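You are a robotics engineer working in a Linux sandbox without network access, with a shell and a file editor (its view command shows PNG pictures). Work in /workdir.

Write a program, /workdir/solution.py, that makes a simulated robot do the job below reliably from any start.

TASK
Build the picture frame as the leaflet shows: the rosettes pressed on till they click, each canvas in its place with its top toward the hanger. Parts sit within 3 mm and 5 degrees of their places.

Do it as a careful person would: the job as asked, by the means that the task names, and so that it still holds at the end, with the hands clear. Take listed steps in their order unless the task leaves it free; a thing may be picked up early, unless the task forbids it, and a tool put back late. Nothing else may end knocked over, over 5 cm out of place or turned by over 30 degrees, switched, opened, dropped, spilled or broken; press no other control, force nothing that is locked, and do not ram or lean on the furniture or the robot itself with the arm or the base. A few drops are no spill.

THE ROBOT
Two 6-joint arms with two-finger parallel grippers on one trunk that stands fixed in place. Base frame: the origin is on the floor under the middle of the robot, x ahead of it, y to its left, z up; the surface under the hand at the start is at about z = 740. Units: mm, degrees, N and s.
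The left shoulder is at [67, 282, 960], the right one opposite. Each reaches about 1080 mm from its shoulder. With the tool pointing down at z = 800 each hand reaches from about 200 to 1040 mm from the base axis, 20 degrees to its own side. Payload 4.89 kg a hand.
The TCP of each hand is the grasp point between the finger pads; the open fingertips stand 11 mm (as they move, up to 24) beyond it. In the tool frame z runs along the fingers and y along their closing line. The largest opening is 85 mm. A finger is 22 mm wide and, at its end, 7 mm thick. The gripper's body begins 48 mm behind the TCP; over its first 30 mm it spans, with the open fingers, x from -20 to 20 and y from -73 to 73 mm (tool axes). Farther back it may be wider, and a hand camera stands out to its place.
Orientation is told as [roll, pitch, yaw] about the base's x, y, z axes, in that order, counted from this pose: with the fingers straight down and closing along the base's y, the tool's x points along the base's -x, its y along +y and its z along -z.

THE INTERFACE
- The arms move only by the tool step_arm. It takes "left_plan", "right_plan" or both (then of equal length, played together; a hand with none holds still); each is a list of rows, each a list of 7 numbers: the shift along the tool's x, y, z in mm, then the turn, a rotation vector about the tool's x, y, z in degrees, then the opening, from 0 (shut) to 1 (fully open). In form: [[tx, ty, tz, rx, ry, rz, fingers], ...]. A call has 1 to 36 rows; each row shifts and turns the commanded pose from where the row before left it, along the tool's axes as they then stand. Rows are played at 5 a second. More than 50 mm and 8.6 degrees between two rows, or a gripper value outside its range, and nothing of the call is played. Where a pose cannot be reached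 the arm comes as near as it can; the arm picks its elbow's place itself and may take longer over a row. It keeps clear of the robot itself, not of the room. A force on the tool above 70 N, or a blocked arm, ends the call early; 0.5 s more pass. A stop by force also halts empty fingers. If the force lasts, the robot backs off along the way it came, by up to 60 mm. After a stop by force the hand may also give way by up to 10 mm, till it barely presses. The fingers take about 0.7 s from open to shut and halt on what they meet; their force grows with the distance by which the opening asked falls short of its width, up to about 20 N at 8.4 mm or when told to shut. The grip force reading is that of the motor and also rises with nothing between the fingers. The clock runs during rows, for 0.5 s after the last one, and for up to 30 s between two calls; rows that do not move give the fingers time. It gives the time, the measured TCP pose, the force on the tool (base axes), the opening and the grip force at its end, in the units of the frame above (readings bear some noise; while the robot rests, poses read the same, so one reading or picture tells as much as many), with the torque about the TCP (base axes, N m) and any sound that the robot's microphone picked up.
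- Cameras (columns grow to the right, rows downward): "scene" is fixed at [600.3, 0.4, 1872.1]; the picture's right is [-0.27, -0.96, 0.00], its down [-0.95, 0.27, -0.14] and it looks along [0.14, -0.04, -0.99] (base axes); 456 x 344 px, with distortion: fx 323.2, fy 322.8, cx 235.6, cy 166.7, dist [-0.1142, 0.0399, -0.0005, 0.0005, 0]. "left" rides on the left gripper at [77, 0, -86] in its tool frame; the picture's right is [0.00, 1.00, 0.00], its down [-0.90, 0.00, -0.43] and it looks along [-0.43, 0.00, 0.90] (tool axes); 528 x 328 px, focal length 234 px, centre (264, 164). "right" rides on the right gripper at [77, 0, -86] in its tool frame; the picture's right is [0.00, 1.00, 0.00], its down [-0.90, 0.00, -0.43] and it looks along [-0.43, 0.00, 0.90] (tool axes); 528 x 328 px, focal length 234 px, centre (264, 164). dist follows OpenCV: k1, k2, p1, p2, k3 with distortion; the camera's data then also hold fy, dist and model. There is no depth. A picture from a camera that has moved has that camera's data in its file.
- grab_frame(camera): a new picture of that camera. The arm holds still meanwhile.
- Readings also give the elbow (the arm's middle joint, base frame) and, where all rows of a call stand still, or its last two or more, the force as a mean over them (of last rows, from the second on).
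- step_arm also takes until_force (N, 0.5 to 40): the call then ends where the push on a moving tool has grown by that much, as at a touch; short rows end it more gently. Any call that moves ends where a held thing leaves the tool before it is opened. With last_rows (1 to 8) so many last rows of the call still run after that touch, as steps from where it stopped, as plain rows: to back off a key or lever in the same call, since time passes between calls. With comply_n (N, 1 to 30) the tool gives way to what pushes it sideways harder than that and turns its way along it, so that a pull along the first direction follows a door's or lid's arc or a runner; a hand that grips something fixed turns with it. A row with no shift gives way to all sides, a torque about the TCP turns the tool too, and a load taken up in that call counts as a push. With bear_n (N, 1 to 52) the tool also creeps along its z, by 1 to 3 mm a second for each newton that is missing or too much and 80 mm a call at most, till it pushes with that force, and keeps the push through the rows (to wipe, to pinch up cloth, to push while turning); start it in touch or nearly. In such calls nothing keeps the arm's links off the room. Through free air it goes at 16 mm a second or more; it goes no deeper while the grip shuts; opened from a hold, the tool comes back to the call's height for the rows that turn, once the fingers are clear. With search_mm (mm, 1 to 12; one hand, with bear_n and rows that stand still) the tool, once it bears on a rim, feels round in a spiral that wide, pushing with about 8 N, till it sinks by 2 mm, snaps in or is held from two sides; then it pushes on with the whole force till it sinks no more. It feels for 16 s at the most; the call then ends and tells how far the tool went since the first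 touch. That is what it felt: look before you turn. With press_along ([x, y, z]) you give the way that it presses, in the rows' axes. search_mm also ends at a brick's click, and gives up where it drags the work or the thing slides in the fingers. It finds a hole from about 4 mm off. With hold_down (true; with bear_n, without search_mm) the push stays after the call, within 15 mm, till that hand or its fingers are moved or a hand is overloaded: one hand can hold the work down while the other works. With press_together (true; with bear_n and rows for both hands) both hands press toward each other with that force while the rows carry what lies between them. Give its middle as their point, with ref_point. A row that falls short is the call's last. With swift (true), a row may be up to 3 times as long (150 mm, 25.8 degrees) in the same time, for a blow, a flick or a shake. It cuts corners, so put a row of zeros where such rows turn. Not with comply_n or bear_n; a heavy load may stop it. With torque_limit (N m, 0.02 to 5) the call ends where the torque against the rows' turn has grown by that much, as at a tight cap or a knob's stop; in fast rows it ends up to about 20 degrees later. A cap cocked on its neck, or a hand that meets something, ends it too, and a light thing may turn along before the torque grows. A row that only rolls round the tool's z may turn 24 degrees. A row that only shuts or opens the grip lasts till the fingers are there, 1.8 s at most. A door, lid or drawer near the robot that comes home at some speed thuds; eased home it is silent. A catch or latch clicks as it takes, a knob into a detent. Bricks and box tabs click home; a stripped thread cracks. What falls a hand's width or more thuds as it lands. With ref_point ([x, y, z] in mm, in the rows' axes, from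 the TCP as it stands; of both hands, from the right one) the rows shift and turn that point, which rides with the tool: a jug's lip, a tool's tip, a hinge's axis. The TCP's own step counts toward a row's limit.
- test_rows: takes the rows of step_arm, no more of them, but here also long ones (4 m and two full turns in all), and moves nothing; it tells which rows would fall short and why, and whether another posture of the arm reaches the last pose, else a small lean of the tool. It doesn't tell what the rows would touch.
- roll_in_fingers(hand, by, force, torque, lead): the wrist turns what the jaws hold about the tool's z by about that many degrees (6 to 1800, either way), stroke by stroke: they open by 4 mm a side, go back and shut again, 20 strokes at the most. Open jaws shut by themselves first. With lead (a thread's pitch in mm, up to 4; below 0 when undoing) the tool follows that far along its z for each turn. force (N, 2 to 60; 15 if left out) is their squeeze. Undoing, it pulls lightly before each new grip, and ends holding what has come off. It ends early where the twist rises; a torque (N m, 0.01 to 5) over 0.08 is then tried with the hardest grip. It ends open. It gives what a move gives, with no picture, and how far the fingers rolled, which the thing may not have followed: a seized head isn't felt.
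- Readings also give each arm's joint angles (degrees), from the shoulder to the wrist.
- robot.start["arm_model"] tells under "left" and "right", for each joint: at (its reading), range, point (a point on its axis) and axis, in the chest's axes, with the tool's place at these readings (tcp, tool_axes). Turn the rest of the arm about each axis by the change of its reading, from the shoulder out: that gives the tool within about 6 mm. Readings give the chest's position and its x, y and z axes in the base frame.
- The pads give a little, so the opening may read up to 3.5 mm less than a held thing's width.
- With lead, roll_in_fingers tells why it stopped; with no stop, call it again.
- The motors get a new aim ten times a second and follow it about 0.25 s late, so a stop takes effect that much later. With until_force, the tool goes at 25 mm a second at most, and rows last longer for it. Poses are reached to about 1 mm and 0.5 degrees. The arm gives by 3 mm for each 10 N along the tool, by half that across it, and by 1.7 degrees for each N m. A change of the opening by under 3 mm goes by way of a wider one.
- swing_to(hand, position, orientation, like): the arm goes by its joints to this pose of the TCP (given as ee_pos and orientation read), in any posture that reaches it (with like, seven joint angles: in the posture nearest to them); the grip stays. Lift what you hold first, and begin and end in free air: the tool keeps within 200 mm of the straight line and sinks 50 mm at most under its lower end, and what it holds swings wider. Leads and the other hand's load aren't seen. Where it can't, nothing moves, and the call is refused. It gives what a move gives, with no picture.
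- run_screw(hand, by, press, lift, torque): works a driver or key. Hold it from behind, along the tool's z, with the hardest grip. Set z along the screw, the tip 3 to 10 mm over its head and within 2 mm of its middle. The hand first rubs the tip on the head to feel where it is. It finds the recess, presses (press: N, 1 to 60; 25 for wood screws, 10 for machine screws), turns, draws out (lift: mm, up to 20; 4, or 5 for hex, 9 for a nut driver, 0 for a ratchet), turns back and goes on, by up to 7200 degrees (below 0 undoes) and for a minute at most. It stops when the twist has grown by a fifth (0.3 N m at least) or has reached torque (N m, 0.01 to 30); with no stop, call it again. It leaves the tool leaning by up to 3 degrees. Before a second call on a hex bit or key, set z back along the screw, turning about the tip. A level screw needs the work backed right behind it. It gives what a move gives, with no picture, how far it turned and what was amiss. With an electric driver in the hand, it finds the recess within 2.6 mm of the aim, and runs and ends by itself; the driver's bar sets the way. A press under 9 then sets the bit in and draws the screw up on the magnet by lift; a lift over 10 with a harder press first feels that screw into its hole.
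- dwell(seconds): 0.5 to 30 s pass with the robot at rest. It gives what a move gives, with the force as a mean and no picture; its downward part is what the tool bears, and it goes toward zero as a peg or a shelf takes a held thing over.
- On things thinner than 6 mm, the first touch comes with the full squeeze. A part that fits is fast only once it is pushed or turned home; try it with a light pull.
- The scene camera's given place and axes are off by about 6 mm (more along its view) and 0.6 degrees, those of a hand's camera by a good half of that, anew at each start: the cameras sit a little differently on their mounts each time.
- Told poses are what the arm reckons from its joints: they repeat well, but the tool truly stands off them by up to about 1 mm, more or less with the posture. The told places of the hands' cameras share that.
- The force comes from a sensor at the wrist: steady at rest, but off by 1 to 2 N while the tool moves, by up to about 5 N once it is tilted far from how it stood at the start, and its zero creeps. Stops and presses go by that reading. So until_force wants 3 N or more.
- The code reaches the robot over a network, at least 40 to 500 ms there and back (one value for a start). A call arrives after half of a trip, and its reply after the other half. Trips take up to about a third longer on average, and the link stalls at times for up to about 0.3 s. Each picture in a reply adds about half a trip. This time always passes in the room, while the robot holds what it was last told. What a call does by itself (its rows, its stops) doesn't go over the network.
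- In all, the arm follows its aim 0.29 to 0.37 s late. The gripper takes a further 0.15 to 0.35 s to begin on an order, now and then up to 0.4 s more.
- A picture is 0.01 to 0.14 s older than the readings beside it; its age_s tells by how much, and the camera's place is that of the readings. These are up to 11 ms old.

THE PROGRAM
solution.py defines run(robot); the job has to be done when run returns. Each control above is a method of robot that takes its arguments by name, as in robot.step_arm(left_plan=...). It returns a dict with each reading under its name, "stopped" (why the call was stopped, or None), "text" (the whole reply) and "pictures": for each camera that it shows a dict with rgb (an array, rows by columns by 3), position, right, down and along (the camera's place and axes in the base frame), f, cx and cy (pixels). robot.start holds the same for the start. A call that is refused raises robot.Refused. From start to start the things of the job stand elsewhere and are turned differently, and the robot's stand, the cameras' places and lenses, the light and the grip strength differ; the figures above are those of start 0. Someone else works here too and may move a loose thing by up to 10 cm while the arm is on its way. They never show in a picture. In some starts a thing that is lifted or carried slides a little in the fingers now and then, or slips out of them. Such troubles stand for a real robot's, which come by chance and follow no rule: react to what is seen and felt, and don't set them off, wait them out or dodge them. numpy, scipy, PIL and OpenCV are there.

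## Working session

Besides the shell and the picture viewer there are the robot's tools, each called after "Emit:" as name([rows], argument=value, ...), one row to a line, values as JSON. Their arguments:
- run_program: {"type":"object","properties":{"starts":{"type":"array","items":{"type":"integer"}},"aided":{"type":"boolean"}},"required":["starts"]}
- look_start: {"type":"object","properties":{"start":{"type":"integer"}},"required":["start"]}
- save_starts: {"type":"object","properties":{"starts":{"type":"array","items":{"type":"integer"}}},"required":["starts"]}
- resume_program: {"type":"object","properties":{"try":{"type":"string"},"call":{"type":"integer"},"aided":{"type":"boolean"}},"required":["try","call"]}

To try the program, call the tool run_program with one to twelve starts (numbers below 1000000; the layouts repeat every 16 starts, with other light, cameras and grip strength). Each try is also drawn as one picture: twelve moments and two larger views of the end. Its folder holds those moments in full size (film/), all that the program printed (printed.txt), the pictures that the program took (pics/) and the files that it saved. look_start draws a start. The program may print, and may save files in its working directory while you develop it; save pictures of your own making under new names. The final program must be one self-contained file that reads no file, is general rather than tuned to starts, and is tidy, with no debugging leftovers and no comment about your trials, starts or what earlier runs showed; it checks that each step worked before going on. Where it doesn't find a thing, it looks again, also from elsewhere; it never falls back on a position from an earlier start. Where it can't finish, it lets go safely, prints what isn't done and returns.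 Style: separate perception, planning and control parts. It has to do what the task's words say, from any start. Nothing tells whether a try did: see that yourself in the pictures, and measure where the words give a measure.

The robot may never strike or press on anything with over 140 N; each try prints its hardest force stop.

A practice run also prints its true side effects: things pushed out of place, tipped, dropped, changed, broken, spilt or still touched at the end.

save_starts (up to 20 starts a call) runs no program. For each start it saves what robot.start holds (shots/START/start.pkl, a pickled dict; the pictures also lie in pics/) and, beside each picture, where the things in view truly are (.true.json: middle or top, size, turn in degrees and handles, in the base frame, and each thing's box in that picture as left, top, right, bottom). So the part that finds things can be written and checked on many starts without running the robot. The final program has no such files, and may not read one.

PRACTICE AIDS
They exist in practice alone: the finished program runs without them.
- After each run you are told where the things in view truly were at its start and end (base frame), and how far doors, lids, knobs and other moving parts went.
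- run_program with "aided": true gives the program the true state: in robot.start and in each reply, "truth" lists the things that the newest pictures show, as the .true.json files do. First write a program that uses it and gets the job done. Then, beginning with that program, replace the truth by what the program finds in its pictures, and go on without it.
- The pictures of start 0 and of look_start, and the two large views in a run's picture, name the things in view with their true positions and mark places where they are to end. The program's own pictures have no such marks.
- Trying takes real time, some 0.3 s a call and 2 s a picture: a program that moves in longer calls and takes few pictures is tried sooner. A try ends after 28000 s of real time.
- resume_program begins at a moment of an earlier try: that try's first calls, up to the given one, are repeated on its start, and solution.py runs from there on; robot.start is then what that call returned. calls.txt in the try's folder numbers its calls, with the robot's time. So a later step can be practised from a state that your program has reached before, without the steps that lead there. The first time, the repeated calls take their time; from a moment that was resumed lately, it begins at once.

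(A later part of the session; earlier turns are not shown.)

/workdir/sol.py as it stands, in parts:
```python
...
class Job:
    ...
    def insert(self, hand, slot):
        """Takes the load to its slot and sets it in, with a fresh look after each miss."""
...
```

```bash
cd /workdir && cat src/e_*.py; cat src/dev.py src/inject.py
```

```text
# ======================================================================================
# Control
# ======================================================================================

class Setback(Exception):
    """A step did not work, but the job can go on after a fresh look."""


class FrameLost(Setback):
    """The frame does not show where it was thought to be."""


@dataclass
class Load:
    """What a hand holds."""
    kind: Kind
    held: np.ndarray    # its pose in the tool frame
    width: float        # between the pads

    @classmethod
    def taken(cls, kind, grip, place):
        """The load once the pads have centred and straightened a part at that place in the tool frame."""
        pinched = np.array([apply(grip.held, (0, 0, finger_length(grip.width)))[0], 0, kind.size[2] / 2])
        middle = apply(place, pinched) * (1, 0, 1)
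        return cls(kind, pose(middle, grip.held[:3, :3].T) @ pose(-pinched), grip.width)

    @property
    def pinch(self):
        """The point of its underside below the pads, in its own frame."""
        return apply(inverse(self.held), (0, 0, finger_length(self.width) - 4)) * (1, 1, 0)


class Hand:
    """Moves one arm and takes the pictures of its camera."""
    ROWS_PER_CALL = 36

    def __init__(self, robot, name):
        self.robot, self.name = robot, name
        self.arm = Arm(name, robot.start)
        self.camera = Camera(CAMERA_MOUNT)
        self.reading = robot.start
        self.opening = MAX_OPENING
        self.load = None
        self.clicked = False

    @property
    def tool(self):
        angles = Rotation.from_euler("xyz", self.reading[self.name + "_orientation"], degrees=True)
        return pose(self.reading[self.name + "_ee_pos"], angles.as_matrix() @ TOOL_DOWN)

    @property
    def gap(self):
        return self.reading[self.name + "_finger_gap"]

    @property
    def force(self):
        return np.array(self.reading[self.name + "_force"])

    @property
    def outline(self):
        """Points round the hand and its load, in the tool frame."""
        if self.load is None:
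            return hand_points(round(self.opening))
        return np.vstack([hand_points(self.load.width), apply(self.load.held, self.load.kind.shape.corners)])

    @property
    def is_holding(self):
        return self.load is not None and -4 < self.gap - self.load.width < 3

    def check_load(self):
        if not self.is_holding:
            raise Setback(f"the {self.load.kind.name} has left the fingers")

    def listen(self, reply):
        self.reading = {**self.reading, **reply}
        self.clicked |= "snap" in reply["text"] or "click" in reply["text"]
        return reply

    def look(self):
        picture = self.listen(self.robot.grab_frame(camera=self.name))["pictures"][self.name]
        return View(picture, self.camera, self.tool[:3, 3], self.load.width if self.is_holding else self.gap)

    def play(self, rows, **options):
        """Plays rows of shifts and turns. Returns why they were stopped, or None."""
        plan = [[*map(float, row), self.opening / MAX_OPENING] for row in rows]
        for first in range(0, len(plan), self.ROWS_PER_CALL):
            rows_of_call = {self.name + "_plan": plan[first:first + self.ROWS_PER_CALL]}
            stopped = self.listen(self.robot.step_arm(**rows_of_call, **options))["stopped"]
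            if stopped:
                return stopped
        return None

    def follow(self, tools, stride=35.0, swing=7.0, **options):
        """Goes through the poses in rows of at most stride mm and swing degrees."""
        rows, last = [], self.tool
        for tool in tools:
            way = untwist(inverse(last) @ tool)
            count = int(np.ceil(max(np.linalg.norm(way[:3]) / stride, np.linalg.norm(way[3:]) / swing) - 1e-3))
            stops = [twist(way * i / max(count, 1)) for i in range(count + 1)]
            rows += [untwist(inverse(a) @ b) for a, b in zip(stops, stops[1:])]
            last = tool if count else last
        return self.play(rows or [np.zeros(6)], **options)

    def travel(self, goal, opening=None):
        """Goes to a pose over the parts. The fingers take the new opening on the way."""
        if opening is not None:
            self.opening = opening
        stopped = self.follow(route(self.arm, self.tool, goal, self.outline))
        if stopped:
            raise Setback(f"the {self.name} arm was stopped: {stopped}")

    def rise(self, least=0.0):
        """Goes straight up until it is over the parts."""
        height = max(least, CARRY_HEIGHT - apply(self.tool, self.outline)[:, 2].min())
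        if height > 0:
            self.follow([raised(self.tool, min(height, 5)), raised(self.tool, height)], stride=14)

    def set_opening(self, opening):
        self.opening = float(np.clip(opening, 0, MAX_OPENING))
        self.play([np.zeros(6)])

    def let_go(self, slack):
        self.set_opening(self.load.width + slack)
        self.load = None
        self.rise(30)

    def back_off(self):
        """Opens and draws back along its fingers."""
        self.load = None
        self.set_opening(self.gap + WIDE_SLACK)
        self.follow([self.tool @ pose((0, 0, -MEETING_RUN))], stride=14)

    def lower(self, height, force=4.0, stride=1.2):
        """Goes straight down to that height of the TCP. Returns whether it got there without a touch."""
        return not self.follow([raised(self.tool, height - self.tool[2, 3])], stride=stride, until_force=force)

    def bear_down(self, rows, force, **options):
        self.play(rows, bear_n=force, press_along=[float(v) for v in -self.tool[2, :3]], **options)

    def feel_for_pegs(self):
        """Bears down and feels round in a spiral until the load sinks in."""
        self.bear_down([np.zeros(6)] * 4, 10, search_mm=4)

    def slide_across(self, shift):
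        """Bears down lightly and slides a bar across its length, so that it can drop into a groove."""
        rows = [np.r_[share * shift * self.load.held[:3, 1], 0, 0, 0] for share in (0, 0.2, 0.2, 0.2, 0.2, 0.2, 0)]
        self.bear_down(rows, 3.5)
        self.follow([raised(self.tool, 1.2)])

    def miss(self, goal):
        """How the middle of the load stands off where it would at the goal, and its ends by its yaw."""
        now, wanted = self.tool @ self.load.held, goal @ self.load.held
        swing = np.radians(wrap(yaw_of(now) - yaw_of(wanted)))
        return now[:3, 3] - wanted[:3, 3], abs(swing) * self.load.kind.size[0] / 2

    def settle(self, goal, play):
        """Works the load onto its goal. The joints stick, so each try swings those that have to move."""
        for attempt in range(7):
            shift, swing = self.miss(goal)
            tolerance = 0.15 + 0.3 * play + 0.04 * attempt
            if swing > tolerance:
                aim = self.tool @ twist(untwist(inverse(self.tool) @ goal) * 0.8)
                loosen = twist((0, 0, 0, 0, 0, 1.2))
            elif np.hypot(*shift[:2]) + swing / 2 > 1.1 * tolerance:
                aim, loosen = pose(-0.6 * shift) @ self.tool, pose()
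            else:
                return
            self.follow([pose((0, 1.5, 3)) @ aim @ loosen, raised(aim, 1.5), aim])


class Hands:
    """Both hands. One of them works while the other waits out of its way."""

    def __init__(self, robot):
        self.left, self.right = Hand(robot, "left"), Hand(robot, "right")
        self.active = self.left

    def __iter__(self):
        return iter((self.left, self.right))

    def use(self, name):
        self.active = getattr(self, name)
        for hand in self:
            if hand is not self.active and distance(hand.tool, hand.arm.rest) > 20:
                hand.travel(hand.arm.rest, MAX_OPENING)
        return self.active

    def hand_over(self, plan):
        """Passes the load of the active hand to the other one, which is the active hand from then on."""
        giver, taker, grip = self.active, getattr(self, plan.taker.name), plan.grip
        giver.travel(plan.place @ inverse(giver.load.held))
        giver.check_load()
        goal = plan.righted_place @ grip.held
        taker.travel(goal @ pose((0, 0, -MEETING_RUN)), grip.width + 2 * WIDE_SLACK)
        if not taker.follow([goal], stride=5, until_force=8):
            taker.set_opening(0)
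            taker.load = Load(giver.load.kind.righted, inverse(grip.held), grip.width)
        if not taker.is_holding:
            taker.back_off()
            raise Setback(f"the {taker.name} hand did not get the {giver.load.kind.name}")
        giver.back_off()
        return self.use(taker.name)

    def park(self):
        for hand in self:
            hand.rise()
            hand.opening = MAX_OPENING
            hand.follow(route(hand.arm, hand.tool, hand.arm.rest, hand.outline))


# ---- development aids (not part of the final program) ----
import resource, pickle, time, os, sys, traceback
np.set_printoptions(precision=2, suppress=True, linewidth=220)
DEV = dict(n=0, calls=0, log=[], views=[], t0=time.time())
def _log(*a):
    DEV['log'].append(f"[{DEV['calls']}] " + ' '.join(str(x) for x in a))
def _mv(a, b):
    return untwist(inverse(a) @ b)
def _wrap(owner, name, after=None, before=None):
    old = owner[name] if isinstance(owner, dict) else getattr(owner, name)
    def new(*a, **k):
        s = before(*a, **k) if before else None
        r = old(*a, **k)
        if after: after(r, s, *a, **k)
        return r
    if isinstance(owner, dict): owner[name] = new
    else: setattr(owner, name, new)
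class _Robot:
    def __init__(s, r): s.r = r; s.start = r.start; s.Refused = r.Refused
    def grab_frame(s, **k):
        DEV['calls'] += 1; t = time.time(); r = s.r.grab_frame(**k); DEV['tp'] = DEV.get('tp', 0) + time.time() - t
        return r
    def step_arm(s, **k):
        if DEV['calls'] > DEV.get('cap', 900): raise SystemError('call cap')
        DEV['calls'] += 1; t = time.time(); r = s.r.step_arm(**k); DEV['ts'] = DEV.get('ts', 0) + time.time() - t
        h = 'left' if 'left_plan' in k else 'right'
        opt = {a: b for a, b in k.items() if 'plan' not in a and a != 'press_along'}
        extra = [l for l in r['text'].split('\n') if not any(l.startswith(p) for p in ('left_', 'right_', 'clock', 'chest'))]
        _log('   step', h, len(k[h + '_plan']), opt or '', 't', r['clock'], r[h + '_ee_pos'], r[h + '_orientation'], 'F', r[h + '_force'], 'M', r[h + '_moment'], 'gap', r[h + '_finger_gap'], ' | '.join(extra)[:300])
        return r
def _look(v, s, hand):
    v.n = DEV['n']; DEV['n'] += 1
    DEV['views'].append(dict(n=v.n, call=DEV['calls'], hand=hand.name, rgb=v.rgb, tool=v.tool, gap=v.gap, focal=v.focal, centre=v.centre, mount=hand.camera.mount, table=hand.camera.table_colour, fits=[]))
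    _log('   look', v.n)
_wrap(Hand, 'look', _look)
_KINDS = {k.name: k for k in [BOARD] + [k for s in SLOTS for k in stances_of(s.kind)]}
_SHAPES = {id(k.shape): k.name for k in _KINDS.values()}
def _note(views, what, kind, before, after, support, occ=()):
    for v in views:
        DEV['views'][v.n]['fits'].append(dict(what=what, kind=kind.name, before=before, after=after, support=support, occ=[(_SHAPES[id(s)], p) for s, p in occ]))
    _log('  ', what, kind.name, [v.n for v in views], f'sup {support:.2f}', 'moved', _mv(before, after), 'at', after[:3, 3], f'{yaw_of(after):.1f}')
G = globals()
_wrap(G, 'fit_lying', lambda r, s, views, part, occluders=(), *a, **k: _note(views, 'lying', part.kind, part.place, r[0], r[1], occluders))
_wrap(G, 'track_held', lambda r, s, view, kind, held, keen, occ=(): _note([view], 'held', kind, view.tool @ held, view.tool @ r[0], r[1], occ))
_wrap(G, 'fit_held', lambda r, s, view, kind, held, doubt, *a: _log('      try', doubt, f'{r[1]:.2f}', _mv(held, r[0])))
_wrap(G, 'fit_frame', lambda r, s, views, bodies, occ=(), *a, **k: _note(views, 'board', BOARD, bodies[0][1], r[0], r[1], list(occ) + bodies[1:]))
_wrap(G, 'fit_fitted', lambda r, s, views, kind, place, occ, play=2: _note(views, 'fitted' if play > 1 else 'wall', kind, place, r[0], r[1], occ))
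_wrap(G, 'calibrate', lambda r, s, views, board: _log('calibrate', len(views), None if r is None else (r[:3, 3], yaw_of(r)), _mv(CAMERA_MOUNT, views[0].camera.mount)))
_wrap(G, 'detect', lambda r, s, *a, **k: _log('detect', [(p.kind.name, p.place[:2, 3].round().tolist(), round(yaw_of(p.place)), round(float(p.score), 2)) for p in r]))
_wrap(G, 'hanger_side', lambda r, s, *a: _log(f'hanger {r:.2f}'))
_wrap(G, 'presence', lambda r, s, S, kind, place: _log(f'   presence {kind.name} {r:.2f}') if r < 0.15 and r != 0 else None)
_wrap(G, 'climb', lambda r, s, S, kind, place: _log('   climb', untwist(place), '->', untwist(r), colour_scores(S, kind, r[None])))
_wrap(G, 'fit_stray', lambda r, s, views, kind, place, occ: _log('   stray fit', untwist(r[0]), f'{r[1]:.2f}'))
def _stray(r, s, views, kind, bodies, middles):
    DEV.setdefault('strays', []).append(dict(views=[v.n for v in views], kind=kind.name, occ=[(_SHAPES[id(a)], p) for a, p in bodies], middles=middles.astype('f4')))
    _log('STRAY', kind.name, [v.n for v in views], [(p.kind.name, p.place[:3, 3], round(yaw_of(p.place)), 'tilt', round(tilt_of(p.place)), round(float(p.score), 2)) for p in r])
def _stance(r, s, views, part, occ):
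    DEV.setdefault('stances', []).append(dict(views=[v.n for v in views], kind=part.kind.name, place=part.place, occ=[(_SHAPES[id(a)], p) for a, p in occ], result=(r.kind.name, r.place, r.score)))
    for v in views: DEV['views'][v.n]['fits'] = []
    _note(views, 'stance', r.kind, part.place, r.place, r.score, occ); _log('STANCE', r.kind.name, f'z{r.place[2, 3] - 740:.1f} tilt {tilt_of(r.place):.0f} {r.score:.2f}')
_wrap(G, 'fit_stances', _stance)
_wrap(G, 'find_stray', _stray)
_wrap(Aim, 'missed', lambda r, s, aim, a, b: _log(f'   touch {a:.2f} {b:.2f} next', aim.best[:2, 3]))
_wrap(Planner, 'dipping_paths', lambda r, s, *a: _log('   dip paths', len(r), [round(tilt_of(p[0] @ inverse(p[-1]))) for p in r]))
_wrap(Hand, 'miss', lambda r, s, hand, goal: _log('   miss', r[0], f'{r[1]:.2f}'))
_wrap(Job, 'height_over_seat', lambda r, s, *a: _log(f'   height {r:.1f}' if len(a) == 3 else f'   corner {r:.1f}'))
_wrap(G, 'motif_match', lambda r, s, view, kind, *a, **k: _log('   motif', kind.name, np.array(r)))
def _gs(g):
    y, l = yaw_and_lean(g.approach); return f"x{apply(g.held,(0,0,24))[0]:.0f} yaw{y:.0f} lean{l[1]:.0f} side{l[0]:.0f} w{g.width:.0f}"
def _state(job):
    L = job.layout
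    return dict(cams={n: (h.camera.mount, 0, h.camera.table_colour, h.opening) for n, h in ((h.name, h) for h in job.hands)}, board=L.board,
                loose=[(p.kind.name, p.place) for p in L.loose], fitted={SLOTS.index(s): p for s, p in L.fitted.items()})
def _carry(job, move, *a, **k):
    DEV.setdefault('states', {})[DEV['calls']] = _state(job); DEV['map'] = (job.layout.table_map.top, job.layout.table_map.leaflet)
    _log('CARRY', move.part.kind.name, move.part.place[:2, 3], move.arm.name, _gs(move.grip), 'slack', move.slack, '->', move.slot.label if move.slot else 'turn over' if move.spot is None else ('spot', move.spot[:2, 3], round(yaw_of(move.spot))), f'cost {move.cost:.2f} real {time.time()-DEV["t0"]:.0f}s')
_wrap(Job, 'carry', None, _carry)
_old_init = Setback.__init__
def _sb(self, *a): _old_init(self, *a); _log('SETBACK', *a)
Setback.__init__ = _sb
_run = run
def run(robot):
    try:
        _run(_Robot(robot))
    except Exception:
        _log(traceback.format_exc()); print(traceback.format_exc()[-700:])
    finally:
        open('log.txt', 'w').write('\n'.join(DEV['log']) + '\n')
        pickle.dump({k: DEV.get(k) for k in ('views', 'states', 'map', 'strays', 'stances')}, open('dev.pkl', 'wb'))
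        print('calls', DEV['calls'], 'views', DEV['n'], f'real {time.time()-DEV["t0"]:.0f}s (steps {DEV.get("ts",0):.0f} pics {DEV.get("tp",0):.0f} cpu {time.process_time():.0f} mem {resource.getrusage(0).ru_maxrss//1024})')
# ---- fault injection (development only): lets parts fall to exercise the recovery ----
DEV['cap'] = 1300
_insert = Job.insert
def _plan(job):
    rng = np.random.default_rng(int(abs(job.hands.left.robot.start['left_ee_pos'][0] * 10 + job.hands.left.camera.mount[0, 3] * 1e4)))
    plan = {}
    plan[('rosette', int(rng.integers(4)))] = (rng.choice(['table', 'frame']), True)
    plan[[('long divider', 0), ('short divider', 0), ('short divider', 1)][rng.integers(3)]] = (rng.choice(['table', 'frame']), rng.random() < 0.75)
    plan[(['long rail', 'short rail'][rng.integers(2)], int(rng.integers(2)))] = (rng.choice(['part', 'frame', 'table']), None)
    plan[('canvas', int(rng.integers(6)))] = (rng.choice(['part', 'frame', 'frame']), False)
    DEV['plan'], DEV['rng'], DEV['count'] = plan, rng, Counter()
def _faulty(job, hand, slot):
    if 'plan' not in DEV: _plan(job)
    name = 'canvas' if slot.kind.motif else slot.kind.name; rng = DEV['rng']
    key = (name, DEV['count'][name]); DEV['count'][name] += 1
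    if key not in DEV['plan']: return _insert(job, hand, slot)
    where, tilted = DEV['plan'][key]; L = job.layout; load = hand.load
    if tilted is None: tilted = where == 'table'
    start, seat = hand.tool @ load.held, L.seat(slot)
    for _ in range(300):
        if where == 'frame': xy = apply(L.board, (rng.uniform(-135, 135), rng.uniform(-75, 75), 0))[:2]
        elif where == 'part' and L.loose: xy = L.loose[rng.integers(len(L.loose))].place[:2, 3] + rng.uniform(-25, 25, 2)
        else:
            spots = job.planner.free_spots(Part(slot.kind, start)); xy = spots[rng.integers(len(spots))][:2, 3]
        place = level(*xy, CARRY_HEIGHT, yaw_of(start) + rng.uniform(-60, 60))
        if tilted: place = place @ pose(rotation=turn('y' if name == 'rosette' else 'x', rng.choice([-1, 1]) * rng.uniform(45, 62)))
        tool = place @ inverse(load.held); pts = apply(tool, hand.outline)
        tool = raised(tool, max(0, CARRY_HEIGHT + 1 - pts[:, 2].min()))
        if hand.arm.reaches(tool, 15) and pts[:, 0].max() < 1040 and 680 < xy[0] < 980 and abs(xy[1]) < 480: break
    else: return _insert(job, hand, slot)
    hand.travel(tool)
    _log('INJECT', name, where, 'tilted' if tilted else 'level', xy.round())
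    hand.opening = min(85, load.width + 16); step = np.r_[rng.uniform(-6, 6, 2), 0] @ tool[:3, :3]
    hand.play([np.r_[step, 0, 0, 0]] * 5)
    hand.check_load()
Job.insert = _faulty
```

```bash
cd /workdir && cat src/f_*.py
```

```text
# ======================================================================================
# The job
# ======================================================================================

SURVEY_TARGETS = ((790, 430), (790, 130), (980, 130), (980, 430))
CALIBRATION_VIEWS = ((220, 0, 0), (160, 50, 0), (160, 95, 0), (160, 135, 0), (160, 0, -30), (160, -45, 0),
                     (160, -90, -25), (160, -135, 0))     # span, yaw and pitch
SEARCH_VIEWS = ((320, 0), (240, 100), (240, -100))          # span and yaw
CLOSE_VIEWS = ((170, 0), (170, 100), (170, -100))
LEAST_SUPPORT = 0.42
PATIENCE = 16       # so many carries or searches in a row may fail to add a part to the frame


class Eyes:
    """Takes the hands round for pictures and keeps the layout up to date."""

    def __init__(self, hands):
        self.hands = hands
        self.layout = None

    def views_from(self, hand, viewpoints):
        views = []
        for tool in viewpoints:
            if tool is not None:
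                hand.travel(tool, MAX_OPENING)
                views.append(hand.look())
        return views

    def views_round(self, hand, place, spans_and_yaws):
        target = np.r_[place[:2, 3], TABLE_Z]
        return self.views_from(hand, [hand.arm.viewpoint(target, span, yaw * hand.arm.side)
                                      for span, yaw in spans_and_yaws])

    def survey(self):
        """Pictures of the whole table."""
        views = []
        for name in ("left", "right"):
            hand = self.hands.use(name)
            targets = [np.array([x, y * hand.arm.side, TABLE_Z]) for x, y in SURVEY_TARGETS]
            views += self.views_from(hand, [hand.arm.viewpoint(target, 345) for target in targets])
        return views

    def find_board(self, views):
        """Finds the board and its hanger, and learns from it how the cameras sit. Returns its pose."""
        table_map = TableMap(views)
        found = detect(table_map, views, {BOARD: 1}, table_map.top)
        if not found:
            raise Setback("the board is not to be seen")
        board, close_views = found[0].place, []
        for name in ("right", "left"):
            hand = self.hands.use(name)
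            target = board[:3, 3] + (-30, 50 * hand.arm.side, 0)
            own_views = self.views_from(hand, [hand.arm.viewpoint(target, span, yaw * hand.arm.side, pitch)
                                               for span, yaw, pitch in CALIBRATION_VIEWS])
            board = calibrate(own_views, board)
            if board is None:
                raise Setback(f"the {name} camera's views of the board do not agree")
            close_views += own_views
        hanger = hanger_side(close_views, board)
        if abs(hanger) < 0.1:
            raise Setback("the hanger is not to be seen")
        return board @ level(0, 0, 0, 0 if hanger > 0 else 180)

    def get_ready(self):
        views = self.survey()
        self.layout = Layout(self.find_board(views), TableMap(views))
        self.look_for_parts(views, self.layout.table_map)
        for part in self.layout.loose:
            part.doubtful = False

    # ---- loose parts -------------------------------------------------------------------

    def look_for_parts(self, views, table_map, least_support=0.0):
        """Forgets the parts that have gone from their places, and looks for the missing ones on the table."""
        layout = self.layout
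        if layout.loose:
            surprises = [Surprise(view, layout.frame()) for view in views]
            layout.loose = [part for part in layout.loose if presence(surprises, part.kind, part.place) > -0.1]
        allowed = table_map.seen & layout.table_map.lookup(layout.table_map.top, table_map.points)
        for part in [Part(BOARD, layout.board), *layout.loose]:
            allowed &= ~table_map.covered_by(part, 3)
        layout.loose += detect(table_map, views, layout.missing(), allowed, least_support)

    def look_for_strays(self, views, place):
        """Looks for missing parts that have come to lie in their slots or anywhere else near a place."""
        layout = self.layout
        for slot in layout.open_slots():
            if layout.missing()[slot.kind] and slot.kind is not ROSETTE:
                self.sees_in_place(views, slot)
        for kind in {slot.kind for slot in layout.open_slots()} & set(layout.missing()):
            layout.loose += find_stray(views, kind, layout.bodies(), layout.table_map.space_round(place, 200))

    def examine(self, part):
        """Looks closely at a part that may have fallen over."""
        layout = self.layout
        hand = self.hands.use("left" if part.place[1, 3] > 0 else "right")
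        views = self.views_round(hand, part.place, CLOSE_VIEWS)
        layout.loose.remove(part)
        found = [fit_stances(views, part, layout.near(part.place))]
        if found[0].score < 0.65:
            found += find_stray(views, part.kind.upright, layout.bodies(), layout.table_map.space_round(part.place, 50))
        best = max(found, key=lambda fit: fit.score)
        if best.score > LEAST_SUPPORT:
            layout.loose.append(replace(best, doubtful=False))

    def look_near(self, hand, place):
        """Looks afresh round a place, and from more sides as long as something is missing."""
        views = []
        for span_and_yaw in SEARCH_VIEWS:
            views += self.views_round(hand, place, [span_and_yaw])
            if views:
                self.look_for_parts(views, TableMap.around(views, place), 0.55)
                if not self.layout.missing():
                    return
        if views:
            self.look_for_strays(views, place)

    def look_everywhere(self):
        views = self.survey()
        self.look_for_parts(views, TableMap(views))
        if self.layout.missing():
            self.look_near(self.hands.active, self.layout.board)

    def sight_part(self, hand, part, shift):
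        """Checks that a part lies where it was, and refines its place."""
        view, others = hand.look(), self.layout.near(part.place, without=part)
        place, support = fit_lying([view], part, others, shift)
        if support < LEAST_SUPPORT or presence([Surprise(view, others)], part.kind, place) < 0:
            self.layout.loose.remove(part)
            raise Setback(f"the {part.kind.name} is not where it was")
        part.place = place
        if part.kind.motif and motif_match(view, part.kind, place)[1] < -0.2:
            part.place = place @ level(0, 0, 0, 180)
            raise Setback(f"the {part.kind.name} lies the other way up")

    def sight_load(self, hand, keen=True, occluders=()):
        """Looks how the load sits in the fingers. Returns the view."""
        hand.check_load()
        load, view = hand.load, hand.look()
        held, support = track_held(view, load.kind, load.held, keen, occluders)
        if support > 0.35:
            load.held = held
        return view

    # ---- the frame ---------------------------------------------------------------------

    def fit_board(self, views, board, occluders=(), shift=4.0):
        """The board's pose near a guess, and its support. Canvases have too much play to count."""
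        bodies = shifted(self.layout.frame(), board @ inverse(self.layout.board))
        return fit_frame(views, [body for body in bodies if body[0].picture is None],
                         [*occluders, *(body for body in bodies if body[0].picture is not None)], shift)

    def sight_frame(self, views, occluders=()):
        """Refines where the frame stands."""
        layout = self.layout
        board, support = self.fit_board(views, layout.board, occluders)
        if support < 0.55:
            wide_board, wide_support = self.fit_board(views, layout.board, occluders, 12)
            if wide_support > max(0.55, support + 0.15):
                board, support = wide_board, wide_support
        if support < 0.35:
            raise FrameLost("the board is not where it was")
        layout.board = board

    def sight_spine(self, view, occluders):
        """Refines where the long divider stands in its groove."""
        layout = self.layout
        place, support = fit_fitted([view], LONG_DIVIDER, layout.board @ layout.fitted[SPINE],
                                    [*occluders, *layout.frame(without=SPINE)], play=0.25)
        if support > 0.5:
            layout.fitted[SPINE] = inverse(layout.board) @ place

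    def find_frame(self, hand):
        """Looks for the frame, as far as it is built, round the place where it was."""
        layout = self.layout
        views = self.views_round(hand, layout.board, ((345, 0), (345, 70)))
        table_map = TableMap.around(views, layout.board)
        kind = replace(BOARD, mounted=tuple((slot.kind.shape, place) for slot, place in layout.fitted.items()))
        guesses = [layout.board]
        for part in table_map.find(kind, table_map.seen, 1):
            swing = wrap(yaw_of(part.place) - yaw_of(layout.board), 180)
            guesses.append(level(*part.place[:3, 3], yaw_of(layout.board) + swing))
        board, support = max((self.fit_board(views, guess, shift=10) for guess in guesses), key=lambda fit: fit[1])
        if support < LEAST_SUPPORT:
            raise FrameLost("the board is not to be seen")
        layout.board = board

    def sees_in_place(self, views, slot):
        """Whether the slot's part shows in it, the right way up. If so, it is noted as fitted."""
        layout, kind = self.layout, slot.kind
        others = layout.frame(without=slot)
        place, support = fit_fitted(views, kind, layout.seat(slot), others)
        if kind.motif:
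            alike, upright = np.mean([motif_match(view, kind, place) for view in views], 0)
            seen = upright > 0 and support > (0.25 if alike > 0.7 else LEAST_SUPPORT)
        else:
            seen = support > LEAST_SUPPORT
        seen = (seen and distance(place, layout.board @ slot.seat) < 3.6
                and presence([Surprise(view, others) for view in views], kind, place) > 0)
        if seen:
            layout.fitted[slot] = inverse(layout.board) @ place
        return seen

    def check_slots(self, views, slots):
        """Takes a part off the list of the fitted if it does not show in its slot. A rosette's click is proof enough."""
        for slot in slots:
            if not self.sees_in_place(views, slot) and slot.kind is not ROSETTE:
                del self.layout.fitted[slot]
                raise Setback(f"the {slot.label} does not show in its place")

    def inspect(self, hand):
        """A last look at the finished picture."""
        views = self.views_round(hand, self.layout.board, ((210, 0), (210, 100)))
        self.sight_frame(views)
        self.check_slots(views, STEPS[-1])


class Job:
    """Plans and carries until the frame is built."""

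    def __init__(self, robot):
        self.hands = Hands(robot)
        self.eyes = Eyes(self.hands)
        self.planner = None
        self.done = False

    @property
    def layout(self):
        return self.eyes.layout

    # ---- one carry ---------------------------------------------------------------------

    def pick(self, hand, move):
        part, grip = move.part, move.grip
        hand.travel(raised(move.source @ grip.approach, APPROACH), grip.width + move.slack)
        self.eyes.sight_part(hand, part, 6)
        goal = move.source @ grip.approach
        hand.follow([raised(goal, 28)], stride=10)
        hand.follow([goal], stride=5, until_force=8)
        self.eyes.sight_part(hand, part, 3)
        if abs(hand.tool[2, 3] - goal[2, 3]) > 2.5 or distance(hand.tool, move.source @ grip.approach) > 3.5:
            raise Setback(f"the fingers did not get round the {part.kind.name}")
        hand.set_opening(0)
        hand.load = Load.taken(part.kind, grip, inverse(hand.tool) @ move.source)
        self.layout.loose.remove(part)
        if not hand.is_holding:
            hand.let_go(move.slack)
            raise Setback(f"the fingers missed the {part.kind.name}")
        hand.rise(15)
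        hand.check_load()

    def put_down(self, hand, spot):
        """Sets the load on the table."""
        kind = hand.load.kind
        hand.travel(raised(spot, CARRY_HEIGHT - TABLE_Z) @ inverse(hand.load.held))
        if not kind.righted:
            self.eyes.sight_load(hand)
        goal = spot @ inverse(hand.load.held)
        if not hand.follow([raised(goal, 25), raised(goal, 4)], stride=5, until_force=6):
            hand.lower(goal[2, 3] - 2)
        hand.check_load()
        if apply(hand.tool, hand_points(hand.load.width))[:, 2].min() > TABLE_Z + kind.size[2] + 2:
            raise Setback(f"something is in the way of the {kind.name}")
        middle = apply(spot, (0, 0, kind.size[2] / 2))
        self.layout.loose.append(Part(kind, level(*middle[:2], TABLE_Z, yaw_of(spot))))
        hand.let_go(NARROW_SLACK)

    def put_back(self, hand, attitude=pose()):
        """Sets the load on the nearest free spot of the table."""
        spot = self.planner.resting_spot(hand.arm, hand.load, hand.tool, attitude)
        if spot is None:
            raise Setback(f"there is no room for the {hand.load.kind.name}")
        self.put_down(hand, spot)

    def turn_over(self, hand, grip):
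        """Sets a fallen part down a turn nearer to upright."""
        kind = hand.load.kind
        if kind.upright is ROSETTE:
            self.put_back(hand, tipped(kind, grip))
        else:
            self.put_back(self.hands.hand_over(self.planner.handover(hand.arm, kind, grip)))

    def height_over_seat(self, hand, slot, points=None):
        """How high the load stands over its seat, at the pads or at the highest of some of its points."""
        points = [hand.load.pinch] if points is None else points
        height = apply(inverse(self.layout.seat(slot)) @ hand.tool @ hand.load.held, points)[:, 2].max()
        return height - slot.kind.release_height

    def is_seated(self, hand, slot):
        """Whether the load has gone all the way down, at the pads and at its ends."""
        if self.height_over_seat(hand, slot) > 8:
            return False
        self.eyes.sight_load(hand, False, self.layout.frame())
        return (self.height_over_seat(hand, slot) < 2.3
                and self.height_over_seat(hand, slot, slot.kind.shape.corners[::2]) < 4.5)

    def slide_in(self, hand, slot, bottom):
        """Slides a divider that has caught on the edge of a pad into the groove beside it."""
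        offset = (inverse(self.layout.board @ slot.seat) @ hand.tool @ hand.load.held)[1, 3]
        for shift in (-1.4, 2.6):
            if hand.is_holding and 1.0 < self.height_over_seat(hand, slot) < 4.8:
                hand.slide_across(shift if offset > 0 else -shift)
                hand.lower(bottom)

    def set_in(self, hand, slot, aim):
        """One try to take the load straight down to its seat. Returns whether it is in."""
        kind, seat = slot.kind, self.layout.seat(slot)
        goal = seat @ aim.best @ inverse(hand.load.held)
        if not self.planner.has_room(hand.arm, goal, hand.load.width):
            raise Setback(f"the {kind.name} sits badly in the fingers")
        entry, bottom = raised(goal, kind.entry_height + 3.5), goal[2, 3] - 2.5
        hand.clicked = False
        if hand.follow([entry], stride=5, until_force=8):
            return False
        hand.settle(entry, aim.play)
        hand.lower(bottom)
        aim.missed(*(inverse(seat) @ hand.tool @ hand.load.held)[:2, 3])
        if kind in (LONG_DIVIDER, SHORT_DIVIDER):
            self.slide_in(hand, slot, bottom)
        elif self.height_over_seat(hand, slot) > 3 and hand.is_holding and not hand.clicked:
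            hand.feel_for_pegs()
        if kind is not ROSETTE:
            return self.is_seated(hand, slot)
        if not hand.clicked and hand.is_holding and self.height_over_seat(hand, slot) < 6:
            hand.lower(goal[2, 3] - 10, 25, stride=1)
        return hand.clicked

    def dip_in(self, hand, slot, attempt):
        """One try to take a canvas into its cell, corner first. Returns whether it is in."""
        paths = self.planner.dipping_paths(hand.arm, slot, hand.load)
        if not paths:
            raise Setback(f"the {slot.kind.name} sits badly in the fingers")
        path = paths[attempt % len(paths)]
        if not hand.follow(path[:2], stride=5, swing=3, until_force=8):
            hand.follow(path[2:], stride=1.5, swing=2, until_force=10)
        return self.is_seated(hand, slot)

    def insert(self, hand, slot):
        """Takes the load to its slot and sets it in, with a fresh look after each miss."""
        kind, load, seat = slot.kind, hand.load, self.layout.seat(slot)
        hand.travel(raised(seat, CARRY_HEIGHT - seat[2, 3]) @ inverse(load.held))
        aim = Aim(0.5 if kind is SHORT_DIVIDER else 0.85)
        for attempt in range(10 if kind is SHORT_DIVIDER else 5):
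            view = self.eyes.sight_load(hand)
            carried = [(kind.shape, view.tool @ load.held)]
            self.eyes.sight_frame([view], carried)
            if kind is SHORT_DIVIDER:
                self.eyes.sight_spine(view, carried)
            if self.dip_in(hand, slot, attempt) if kind.motif else self.set_in(hand, slot, aim):
                return
            hand.rise()
        raise Setback(f"the {slot.label} does not go in")

    def fit(self, hand, slot):
        """Sets the load into its slot, lets go and checks it."""
        self.insert(hand, slot)
        hand.let_go(RELEASE_SLACK if slot.kind.motif else NARROW_SLACK)
        self.layout.fitted[slot] = inverse(self.layout.board) @ self.layout.seat(slot)
        view = hand.look()
        self.eyes.sight_frame([view])
        self.eyes.check_slots([view], [slot])

    def carry(self, move):
        hand = self.hands.use(move.arm.name)
        self.pick(hand, move)
        if move.slot:
            self.fit(hand, move.slot)
        elif move.spot is not None:
            self.put_down(hand, move.spot)
        else:
            self.turn_over(hand, move.grip)

    # ---- the whole ---------------------------------------------------------------------

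    def empty(self, hand):
        """Lifts a hand clear and puts its load, if any, back on the table."""
        if not hand.is_holding:
            hand.load = None
        hand.rise()
        self.hands.use(hand.name)
        if hand.load:
            self.put_back(hand)

    def recover(self, setback):
        """Empties the hand and looks afresh at the place where things went wrong."""
        hand = self.hands.active
        place = hand.tool
        self.empty(hand)
        if self.planner:
            self.planner.shunned.append(place)
            if isinstance(setback, FrameLost):
                self.eyes.find_frame(hand)
            self.eyes.look_near(hand, place)

    def advance(self):
        """Does the next thing that has to be done."""
        if self.planner is None:
            self.eyes.get_ready()
            self.planner = Planner([hand.arm for hand in self.hands], self.layout)
        slots = self.layout.open_slots()
        if not slots:
            self.eyes.inspect(self.hands.active)
            self.done = True
            return
        if any(self.layout.missing()[slot.kind] for slot in slots):
            self.eyes.look_everywhere()
            slots = self.layout.open_slots()
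        for part in [part for part in self.layout.loose if part.doubtful]:
            self.eyes.examine(part)
        move = self.planner.next_move(slots)
        if move:
            self.carry(move)
        elif self.planner.shunned:
            self.planner.shunned.clear()
        elif slots:
            print("no way to fetch the", slots[0].label)
            self.layout.loose = [part for part in self.layout.loose if part.kind.upright is not slots[0].kind]

    def build(self):
        setback, most_fitted, fruitless = None, 0, 0
        while not self.done and fruitless < PATIENCE:
            try:
                if setback:
                    self.recover(setback)
                setback = None
                self.advance()
            except Setback as trouble:
                print(trouble)
                setback = trouble
            fitted = len(self.layout.fitted) if self.layout else 0
            most_fitted, fruitless = max(most_fitted, fitted), 0 if fitted > most_fitted else fruitless + 1

    def finish(self):
        """Lets go of whatever is held, takes the hands clear and says what is not done."""
        hand = self.hands.active
        try:
            self.empty(hand)
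        except Setback as trouble:
            print(trouble)
            if hand.load:
                hand.lower(TABLE_Z, stride=3)
                hand.let_go(NARROW_SLACK)
        self.hands.park()
        left = [slot.label for slot in SLOTS if not self.layout or slot not in self.layout.fitted]
        print("not done: " + ", ".join(left) if left else "the frame is built")


def run(robot):
    job = Job(robot)
    try:
        job.build()
    except robot.Refused as refusal:
        print("the robot refused a move:", refusal)
    finally:
        job.finish()
```

```bash
cd /workdir && cat dv.py && cat tmp/ed.py && cat tmp/sv.py && ls runs | tail -30 | tr '\n' ' ' && cat > tmp/hr.py <<'E'
import glob,re
for f in sorted(glob.glob('runs/01[3-6]_start*/log.txt')):
    L=open(f).read().split('\n')
    for i,l in enumerate(L):
        if 'held rosette' in l and 'on its' not in l:
            t=[];j=i-1
            while 'try' in L[j]: t.insert(0,L[j]); j-=1
            if len(t)>1:
                print(f[5:-8],l[:100]); 
                for x in t: print('      ',x.split('try')[1])
E
python3 tmp/hr.py | head -150
```

```text
"""dv.py RUN scale cols n... : views with fitted outlines -> tmp/a.png"""
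import sys,pickle,glob
from sol import *
KINDS={k.name:k for k in [BOARD]+[k for s in SLOTS for k in stances_of(s.kind)]}
def load(run):
    d=glob.glob(f'/workdir/runs/{run}*')[0] if not run.startswith('/') else run
    return pickle.load(open(d+'/dev.pkl','rb'))
def mkview(v,cam=None):
    w=View.__new__(View); w.tool=v['tool']; w.gap=v['gap']; w.rgb=v['rgb']; w.focal=v['focal']; w.centre=v['centre']; w.size=np.array(v['rgb'].shape[1::-1]); w.camera=cam or Camera(v['mount'],v['table']); w.n=v['n']; return w
def occ(f): return [(KINDS[n].shape,p) for n,p in f['occ']]
def draw(w,items,sc,label=''):
    im=cv2.resize(w.rgb[...,::-1],None,fx=sc,fy=sc,interpolation=cv2.INTER_CUBIC)
    for kind,place,oc,col in items:
        pts,*_=w.visible_edges(kind.shape,place,oc)
        for u,v in (w.project(pts)+.5)*sc-.5: cv2.circle(im,(int(round(u)),int(round(v))),1 if sc>1.4 else 0,col,-1)
    cv2.putText(im,label,(4,16),0,.55,(0,0,255),2); return im
def tile(ims,cols):
    while len(ims)%cols: ims.append(ims[0]*0)
    cv2.imwrite('/workdir/tmp/a.png',np.vstack([np.hstack(ims[i:i+cols]) for i in range(0,len(ims),cols)]))
if __name__=='__main__':
    D=load(sys.argv[1]); sc=float(sys.argv[2]); ims=[]
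    for a in sys.argv[4:]:
        v=D['views'][int(a.rstrip('p'))]; w=mkview(v)
        ims.append(draw(w,[] if a.endswith('p') else [(KINDS[f['kind']],f['after'],occ(f),(255,0,255) if f['what']=='board' else (255,255,0)) for f in v['fits']],sc,a))
    tile(ims,int(sys.argv[3]))
def sub(f, a, b):
    s=open('/workdir/src/'+f).read(); assert s.count(a)==1, (f, a, s.count(a)); open('/workdir/src/'+f,'w').write(s.replace(a,b))
def between(f, a, b, new):
    s=open('/workdir/src/'+f).read(); assert s.count(a)==1, (f,a,s.count(a)); i=s.index(a); j=s.index(b,i+1) if b else len(s); open('/workdir/src/'+f,'w').write(s[:i]+new+s[j:])
"""sv.py cols RUN:call ... : crops of the views of stance fits (result drawn)"""
import sys; sys.path.insert(0,'/workdir')
from dv import *
def crop(w,kind,place,oc,label,size=300,items=None):
    c=apply(place,(0,0,6)); span=np.linalg.norm(c-w.eye[:3,3]); sc=min(3.0,size/(max(kind.size[0],60)*1.15*w.focal/span))
    im=draw(w,items if items is not None else [(kind,place,oc,(255,0,255))],sc); u,v=((w.project(c)+.5)*sc).astype(int); h=size//2
    im=cv2.copyMakeBorder(im,900,900,900,900,0); u=int(np.clip(u,-600,im.shape[1]-1200)); v=int(np.clip(v,-600,im.shape[0]-1200))
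    im=im[v+900-h:v+900+h,u+900-h:u+900+h].copy(); cv2.putText(im,label,(4,16),0,.5,(0,0,255),1); return im
if __name__=='__main__':
    ims=[]
    for a in sys.argv[2:]:
        run,ix=a.split(':'); D=load(run)
        for n in ix.split(','):
            s=[s for s in D['stances'] if int(n) in s['views']][0]; k,p,sc=s['result']
            ims+=[crop(mkview(D['views'][m]),KINDS[k],p,occ(s),f'{run[-2:]}/{m} {k[-14:]} {sc:.2f}') for m in s['views']]
    tile(ims,int(sys.argv[1]))
013_start16 013_start18 013_start19 013_start23 013_start24 013_start31 014_start27 014_start28 014_start29 014_start30 014_start32 014_start33 014_start34 014_start37 014_start40 014_start41 014_start42 014_start47 015_start28 015_start37 016_start48 016_start49 016_start50 016_start51 016_start52 016_start54 016_start55 016_start56 016_start58 016_start59 013_start18 [131]    held rosette [46] sup 0.63 moved [ 0.08 -0.21  0.01 -0.   -0.   -1.02] at [769.82 -20.77 78
        0 0.63 [ 0.08 -0.21  0.01 -0.   -0.   -1.02]
        1 0.58 [-0.62 -0.24  1.02 -0.02  0.   -0.43]
        2 0.58 [-0.6  -0.2   1.01 -0.01  0.   -1.67]
        4 0.62 [-0.76 -0.19  1.26 -0.01  0.   -0.73]
013_start31 [201]    held rosette [65] sup 0.53 moved [ 0.55 -0.12  0.02 -0.   -0.01 -1.8 ] at [ 760.15 -239.79 
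        0 0.53 [ 0.55 -0.12  0.02 -0.   -0.01 -1.8 ]
        1 0.59 [-0.73 -0.15  2.24 -0.   -0.01 -2.9 ]
        2 0.57 [-1.22 -0.21  3.03 -0.   -0.   -2.64]
        4 0.57 [-1.31 -0.21  3.17 -0.   -0.   -2.64]
013_start31 [220]    held rosette [70] sup 0.25 moved [-0.42  0.69 -0.    0.03  0.02  2.67] at [936.64  73.89 78
        0 0.25 [-0.42  0.69 -0.    0.03  0.02  2.67]
        1 0.21 [-0.56  1.12 -0.33  0.03  0.02  2.94]
        2 0.50 [-1.42  1.48  0.17  0.07  0.06 -0.67]
        4 0.41 [ 1.93  2.28 -9.66  0.03  0.02  2.24]
013_start31 [230]    held rosette [71] sup 0.54 moved [-1.56  0.57  2.62  0.02  0.01 -4.24] at [940.72  78.01 77
        0 0.32 [-0.74  1.21  0.05  0.03  0.02 -4.86]
        1 0.54 [-1.56  0.57  2.62  0.02  0.01 -4.24]
        2 0.56 [-1.92  0.35  3.92  0.   -0.   -1.39]
        4 0.56 [-2.08  0.26  4.36  0.   -0.01 -1.46]
013_start31 [233]    held rosette [72] sup 0.64 moved [-3.25 -3.24  8.14  0.01 -0.01 -4.59] at [943.45 156.38 79
        0 0.63 [ 0.11  0.14  0.03 -0.   -0.   -1.05]
        1 0.55 [-0.22 -0.11  1.13 -0.01 -0.01 -0.34]
        2 0.67 [-3.25 -3.24  8.14  0.01 -0.01 -4.59]
        4 0.67 [-3.45 -3.41  8.79  0.01 -0.01 -4.33]
013_start31 [245]    held rosette [75] sup 0.65 moved [-0.05 -0.01  0.   -0.01 -0.03  0.33] at [940.52 159.98 78
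        0 0.65 [-0.05 -0.01  0.   -0.01 -0.03  0.33]
        1 0.65 [-0.11 -0.07  0.3  -0.01 -0.03  0.03]
        2 0.72 [-0.17 -0.13  0.57 -0.   -0.02 -0.21]
        4 0.70 [-0.06 -0.08  0.35  0.   -0.02 -0.3 ]
013_start31 [249]    held rosette [76] sup 0.70 moved [ 0.04  0.01  0.01  0.   -0.02 -0.28] at [939.49 160.05 78
        0 0.70 [ 0.04  0.01  0.01  0.   -0.02 -0.28]
        1 0.70 [-0.07 -0.08  0.39  0.   -0.02 -0.48]
        2 0.70 [-0.09 -0.1   0.46  0.   -0.02 -0.51]
        4 0.70 [ 0.02 -0.08  0.25  0.01 -0.01 -0.56]
013_start31 [257]    held rosette [78] sup 0.67 moved [-0.01 -0.01  0.   -0.01 -0.02  0.01] at [940.29 160.53 78
        0 0.67 [-0.01 -0.01  0.   -0.01 -0.02  0.01]
        1 0.67 [-0.02 -0.02  0.05 -0.   -0.02  0.02]
        2 0.70 [ 0.04 -0.04  0.04  0.   -0.02 -0.29]
        4 0.70 [ 0.03 -0.02  0.03  0.   -0.02 -0.22]
016_start48 [286]    held rosette [89] sup 0.58 moved [-4.13 -5.88  6.29  0.02  0.05  4.87] at [982.75  78.37 78
        0 0.32 [-0.84 -0.6  -0.03 -0.04 -0.03 -4.43]
        1 0.52 [ 1.17  0.44  2.07 -0.01 -0.01 -0.73]
        2 0.47 [ 5.22  3.66 -4.04  0.01  0.04  3.37]
        4 0.67 [-4.13 -5.88  6.29  0.02  0.05  4.87]
016_start59 [234]    held rosette [77] sup 0.45 moved [ 2.24 -0.37  0.01  0.01  0.01 -4.13] at [900.72 181.79 78
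        0 0.45 [ 2.24 -0.37  0.01  0.01  0.01 -4.13]
        1 0.42 [ 0.27 -0.3   2.55  0.04  0.01 -3.67]
        2 0.35 [ 2.57 -0.03 -0.03  0.01  0.   -1.55]
        4 0.47 [ 3.4   0.06 -1.01  0.01 -0.   -1.32]
016_start59 [240]    held rosette [78] sup 0.49 moved [-0.97 -1.56  0.01 -0.   -0.    2.74] at [905.21 190.33 77
        0 0.49 [-0.97 -1.56  0.01 -0.   -0.    2.74]
        1 0.49 [-1.14 -1.58  0.24 -0.    0.    2.68]
        2 0.51 [-1.24 -1.57  0.37 -0.01  0.    2.46]
        4 0.54 [ 15.53   1.32 -20.54  -0.02  -0.01   1.85]
016_start59 [246]    held rosette [79] sup 0.62 moved [-0.58  0.08 -0.01  0.01  0.    5.92] at [899.13 178.61 77
        0 0.62 [-0.58  0.08 -0.01  0.01  0.    5.92]
        1 0.62 [-0.33  0.12 -0.34  0.02 -0.    6.46]
        2 0.62 [-0.3   0.12 -0.38  0.02 -0.    6.53]
        4 0.62 [-0.19  0.13 -0.5   0.03 -0.    6.83]
016_start59 [254]    held rosette [80] sup 0.49 moved [-0.2  -0.03 -0.   -0.04  0.    2.32] at [900.8  183.12 77
        0 0.49 [-0.2  -0.03 -0.   -0.04  0.    2.32]
        1 0.47 [ 0.99 -0.   -1.95 -0.06  0.01  0.55]
        2 0.52 [ 1.71  0.   -2.89 -0.06  0.    0.52]
        4 0.52 [ 1.95 -0.   -3.23 -0.05 -0.    0.49]
016_start59 [260]    held rosette [81] sup 0.55 moved [ 1.33 -0.11 -0.01 -0.04  0.    0.08] at [900.64 182.88 77
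        0 0.55 [ 1.33 -0.11 -0.01 -0.04  0.    0.08]
        1 0.57 [ 2.18 -0.12 -1.16 -0.06  0.   -0.64]
        2 0.60 [ 2.53 -0.14 -1.65 -0.05 -0.   -0.93]
        4 0.60 [ 2.72 -0.16 -1.94 -0.05 -0.01 -0.91]
016_start59 [268]    held rosette [82] sup 0.42 moved [-0.13  0.14 -0.02 -0.03  0.01 -0.15] at [819.4  260.18 78
        0 0.42 [-0.13  0.14 -0.02 -0.03  0.01 -0.15]
        1 0.38 [ 0.32  0.05 -0.83 -0.03  0.01 -2.62]
        2 0.39 [ 2.94 -0.26  4.89  0.08 -0.01  1.38]
        4 0.38 [ 2.26 -0.11  5.92  0.07 -0.01  1.96]
```

```bash
cd /workdir && cat tmp/z.py | head -20; grep -n "CARRY\|SETBACK\|INJECT\|height\|touch" runs/016_start59/log.txt | sed -n 1,200p | awk -F'[][]' '$2>=215 && $2<=300' | cut -c1-170; python3 tmp/z.py 016_start59 3 200 140 330 260 4 77 78 79 80 81 82 77p 82p
```

```text
"""z.py RUN scale x0 y0 x1 y1 cols n... : zoomed crops with outlines (board group drawn whole)"""
import sys
sys.path.insert(0,'/workdir')
from dv import *
D=load(sys.argv[1]); sc=float(sys.argv[2]); x0,y0,x1,y1=[int(int(a)*sc) for a in sys.argv[3:7]]; ims=[]
for a in sys.argv[8:]:
    v=D['views'][int(a.rstrip('p'))]; w=mkview(v); items=[]
    if not a.endswith('p'):
        for f in v['fits']:
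            o=occ(f)
            if f['what']=='board':
                M=f['after']@inverse(f['before']); items.append((BOARD,f['after'],o,(255,0,255)))
                for i,(n,p) in enumerate(f['occ']):
                    if KINDS[n].landmarks and abs(p[2,3]-747.5)<4: items.append((KINDS[n],M@p,o[:i]+o[i+1:]+[(BOARD.shape,f['after'])],(255,0,255)))
            else: items.append((KINDS[f['kind']],f['after'],o,(255,255,0) if f['what']!='wall' else (0,255,0)))
    im=draw(w,items,sc)[y0:y1,x0:x1].copy(); cv2.putText(im,a,(4,16),0,.55,(0,0,255),2); ims.append(im)
tile(ims,int(sys.argv[7]))
574:[225] CARRY rosette [817.94 312.87] left x0 yaw0 lean0 side0 w22 slack 14.0 -> top left rosette cost 0.08 real 642s
595:[236]    touch -0.18 0.42 next [ 0.3 -0.2]
596:[236]    height 7.2
597:[237]    step left 4 {'bear_n': 10, 'search_mm': 4} t 525.0 [906.9, 192.1, 787.1] [-0.3, 0.9, -86.7] F [-0.8, 0.9, 2.5] M [-0.09, -0.12, 0.0] gap 22.4 left joints all
598:[237]    height -0.5
611:[242]    touch 0.38 0.50 next [-0.1 -0.5]
612:[242]    height 5.9
613:[243]    step left 4 {'bear_n': 10, 'search_mm': 4} t 543.3 [901.2, 180.2, 785.4] [-0.6, 0.1, -88.8] F [0.3, 0.3, 2.4] M [-0.13, -0.04, 0.01] gap 22.4 left joints all
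614:[243]    height -2.3
633:[251]    touch 0.43 -0.57 next [-0.9 -0.2]
634:[251]    height 1.5
635:[251]    height 1.5
650:[257]    touch -0.83 -0.04 next [1.4 0. ]
651:[257]    height -2.0
652:[257]    height -2.0
667:[263]    touch 1.58 0.05 next [-0.4 -0.8]
668:[263]    height -2.2
669:[263]    height -2.2
672:[265] SETBACK the top left rosette does not go in
731:[280] CARRY rosette [823.55 261.47] left x0 yaw0 lean0 side0 w22 slack 14.0 -> top left rosette cost 0.06 real 815s
749:[291]    touch 0.37 -0.14 next [-0.5  0.1]
750:[291]    height 1.1
756:[294] CARRY long divider [1019.2   333.39] left x3 yaw1 lean-15 side-10 w8 slack 7.0 -> ('spot', array([960., 240.]), -30) cost 3.77 real 843s
```

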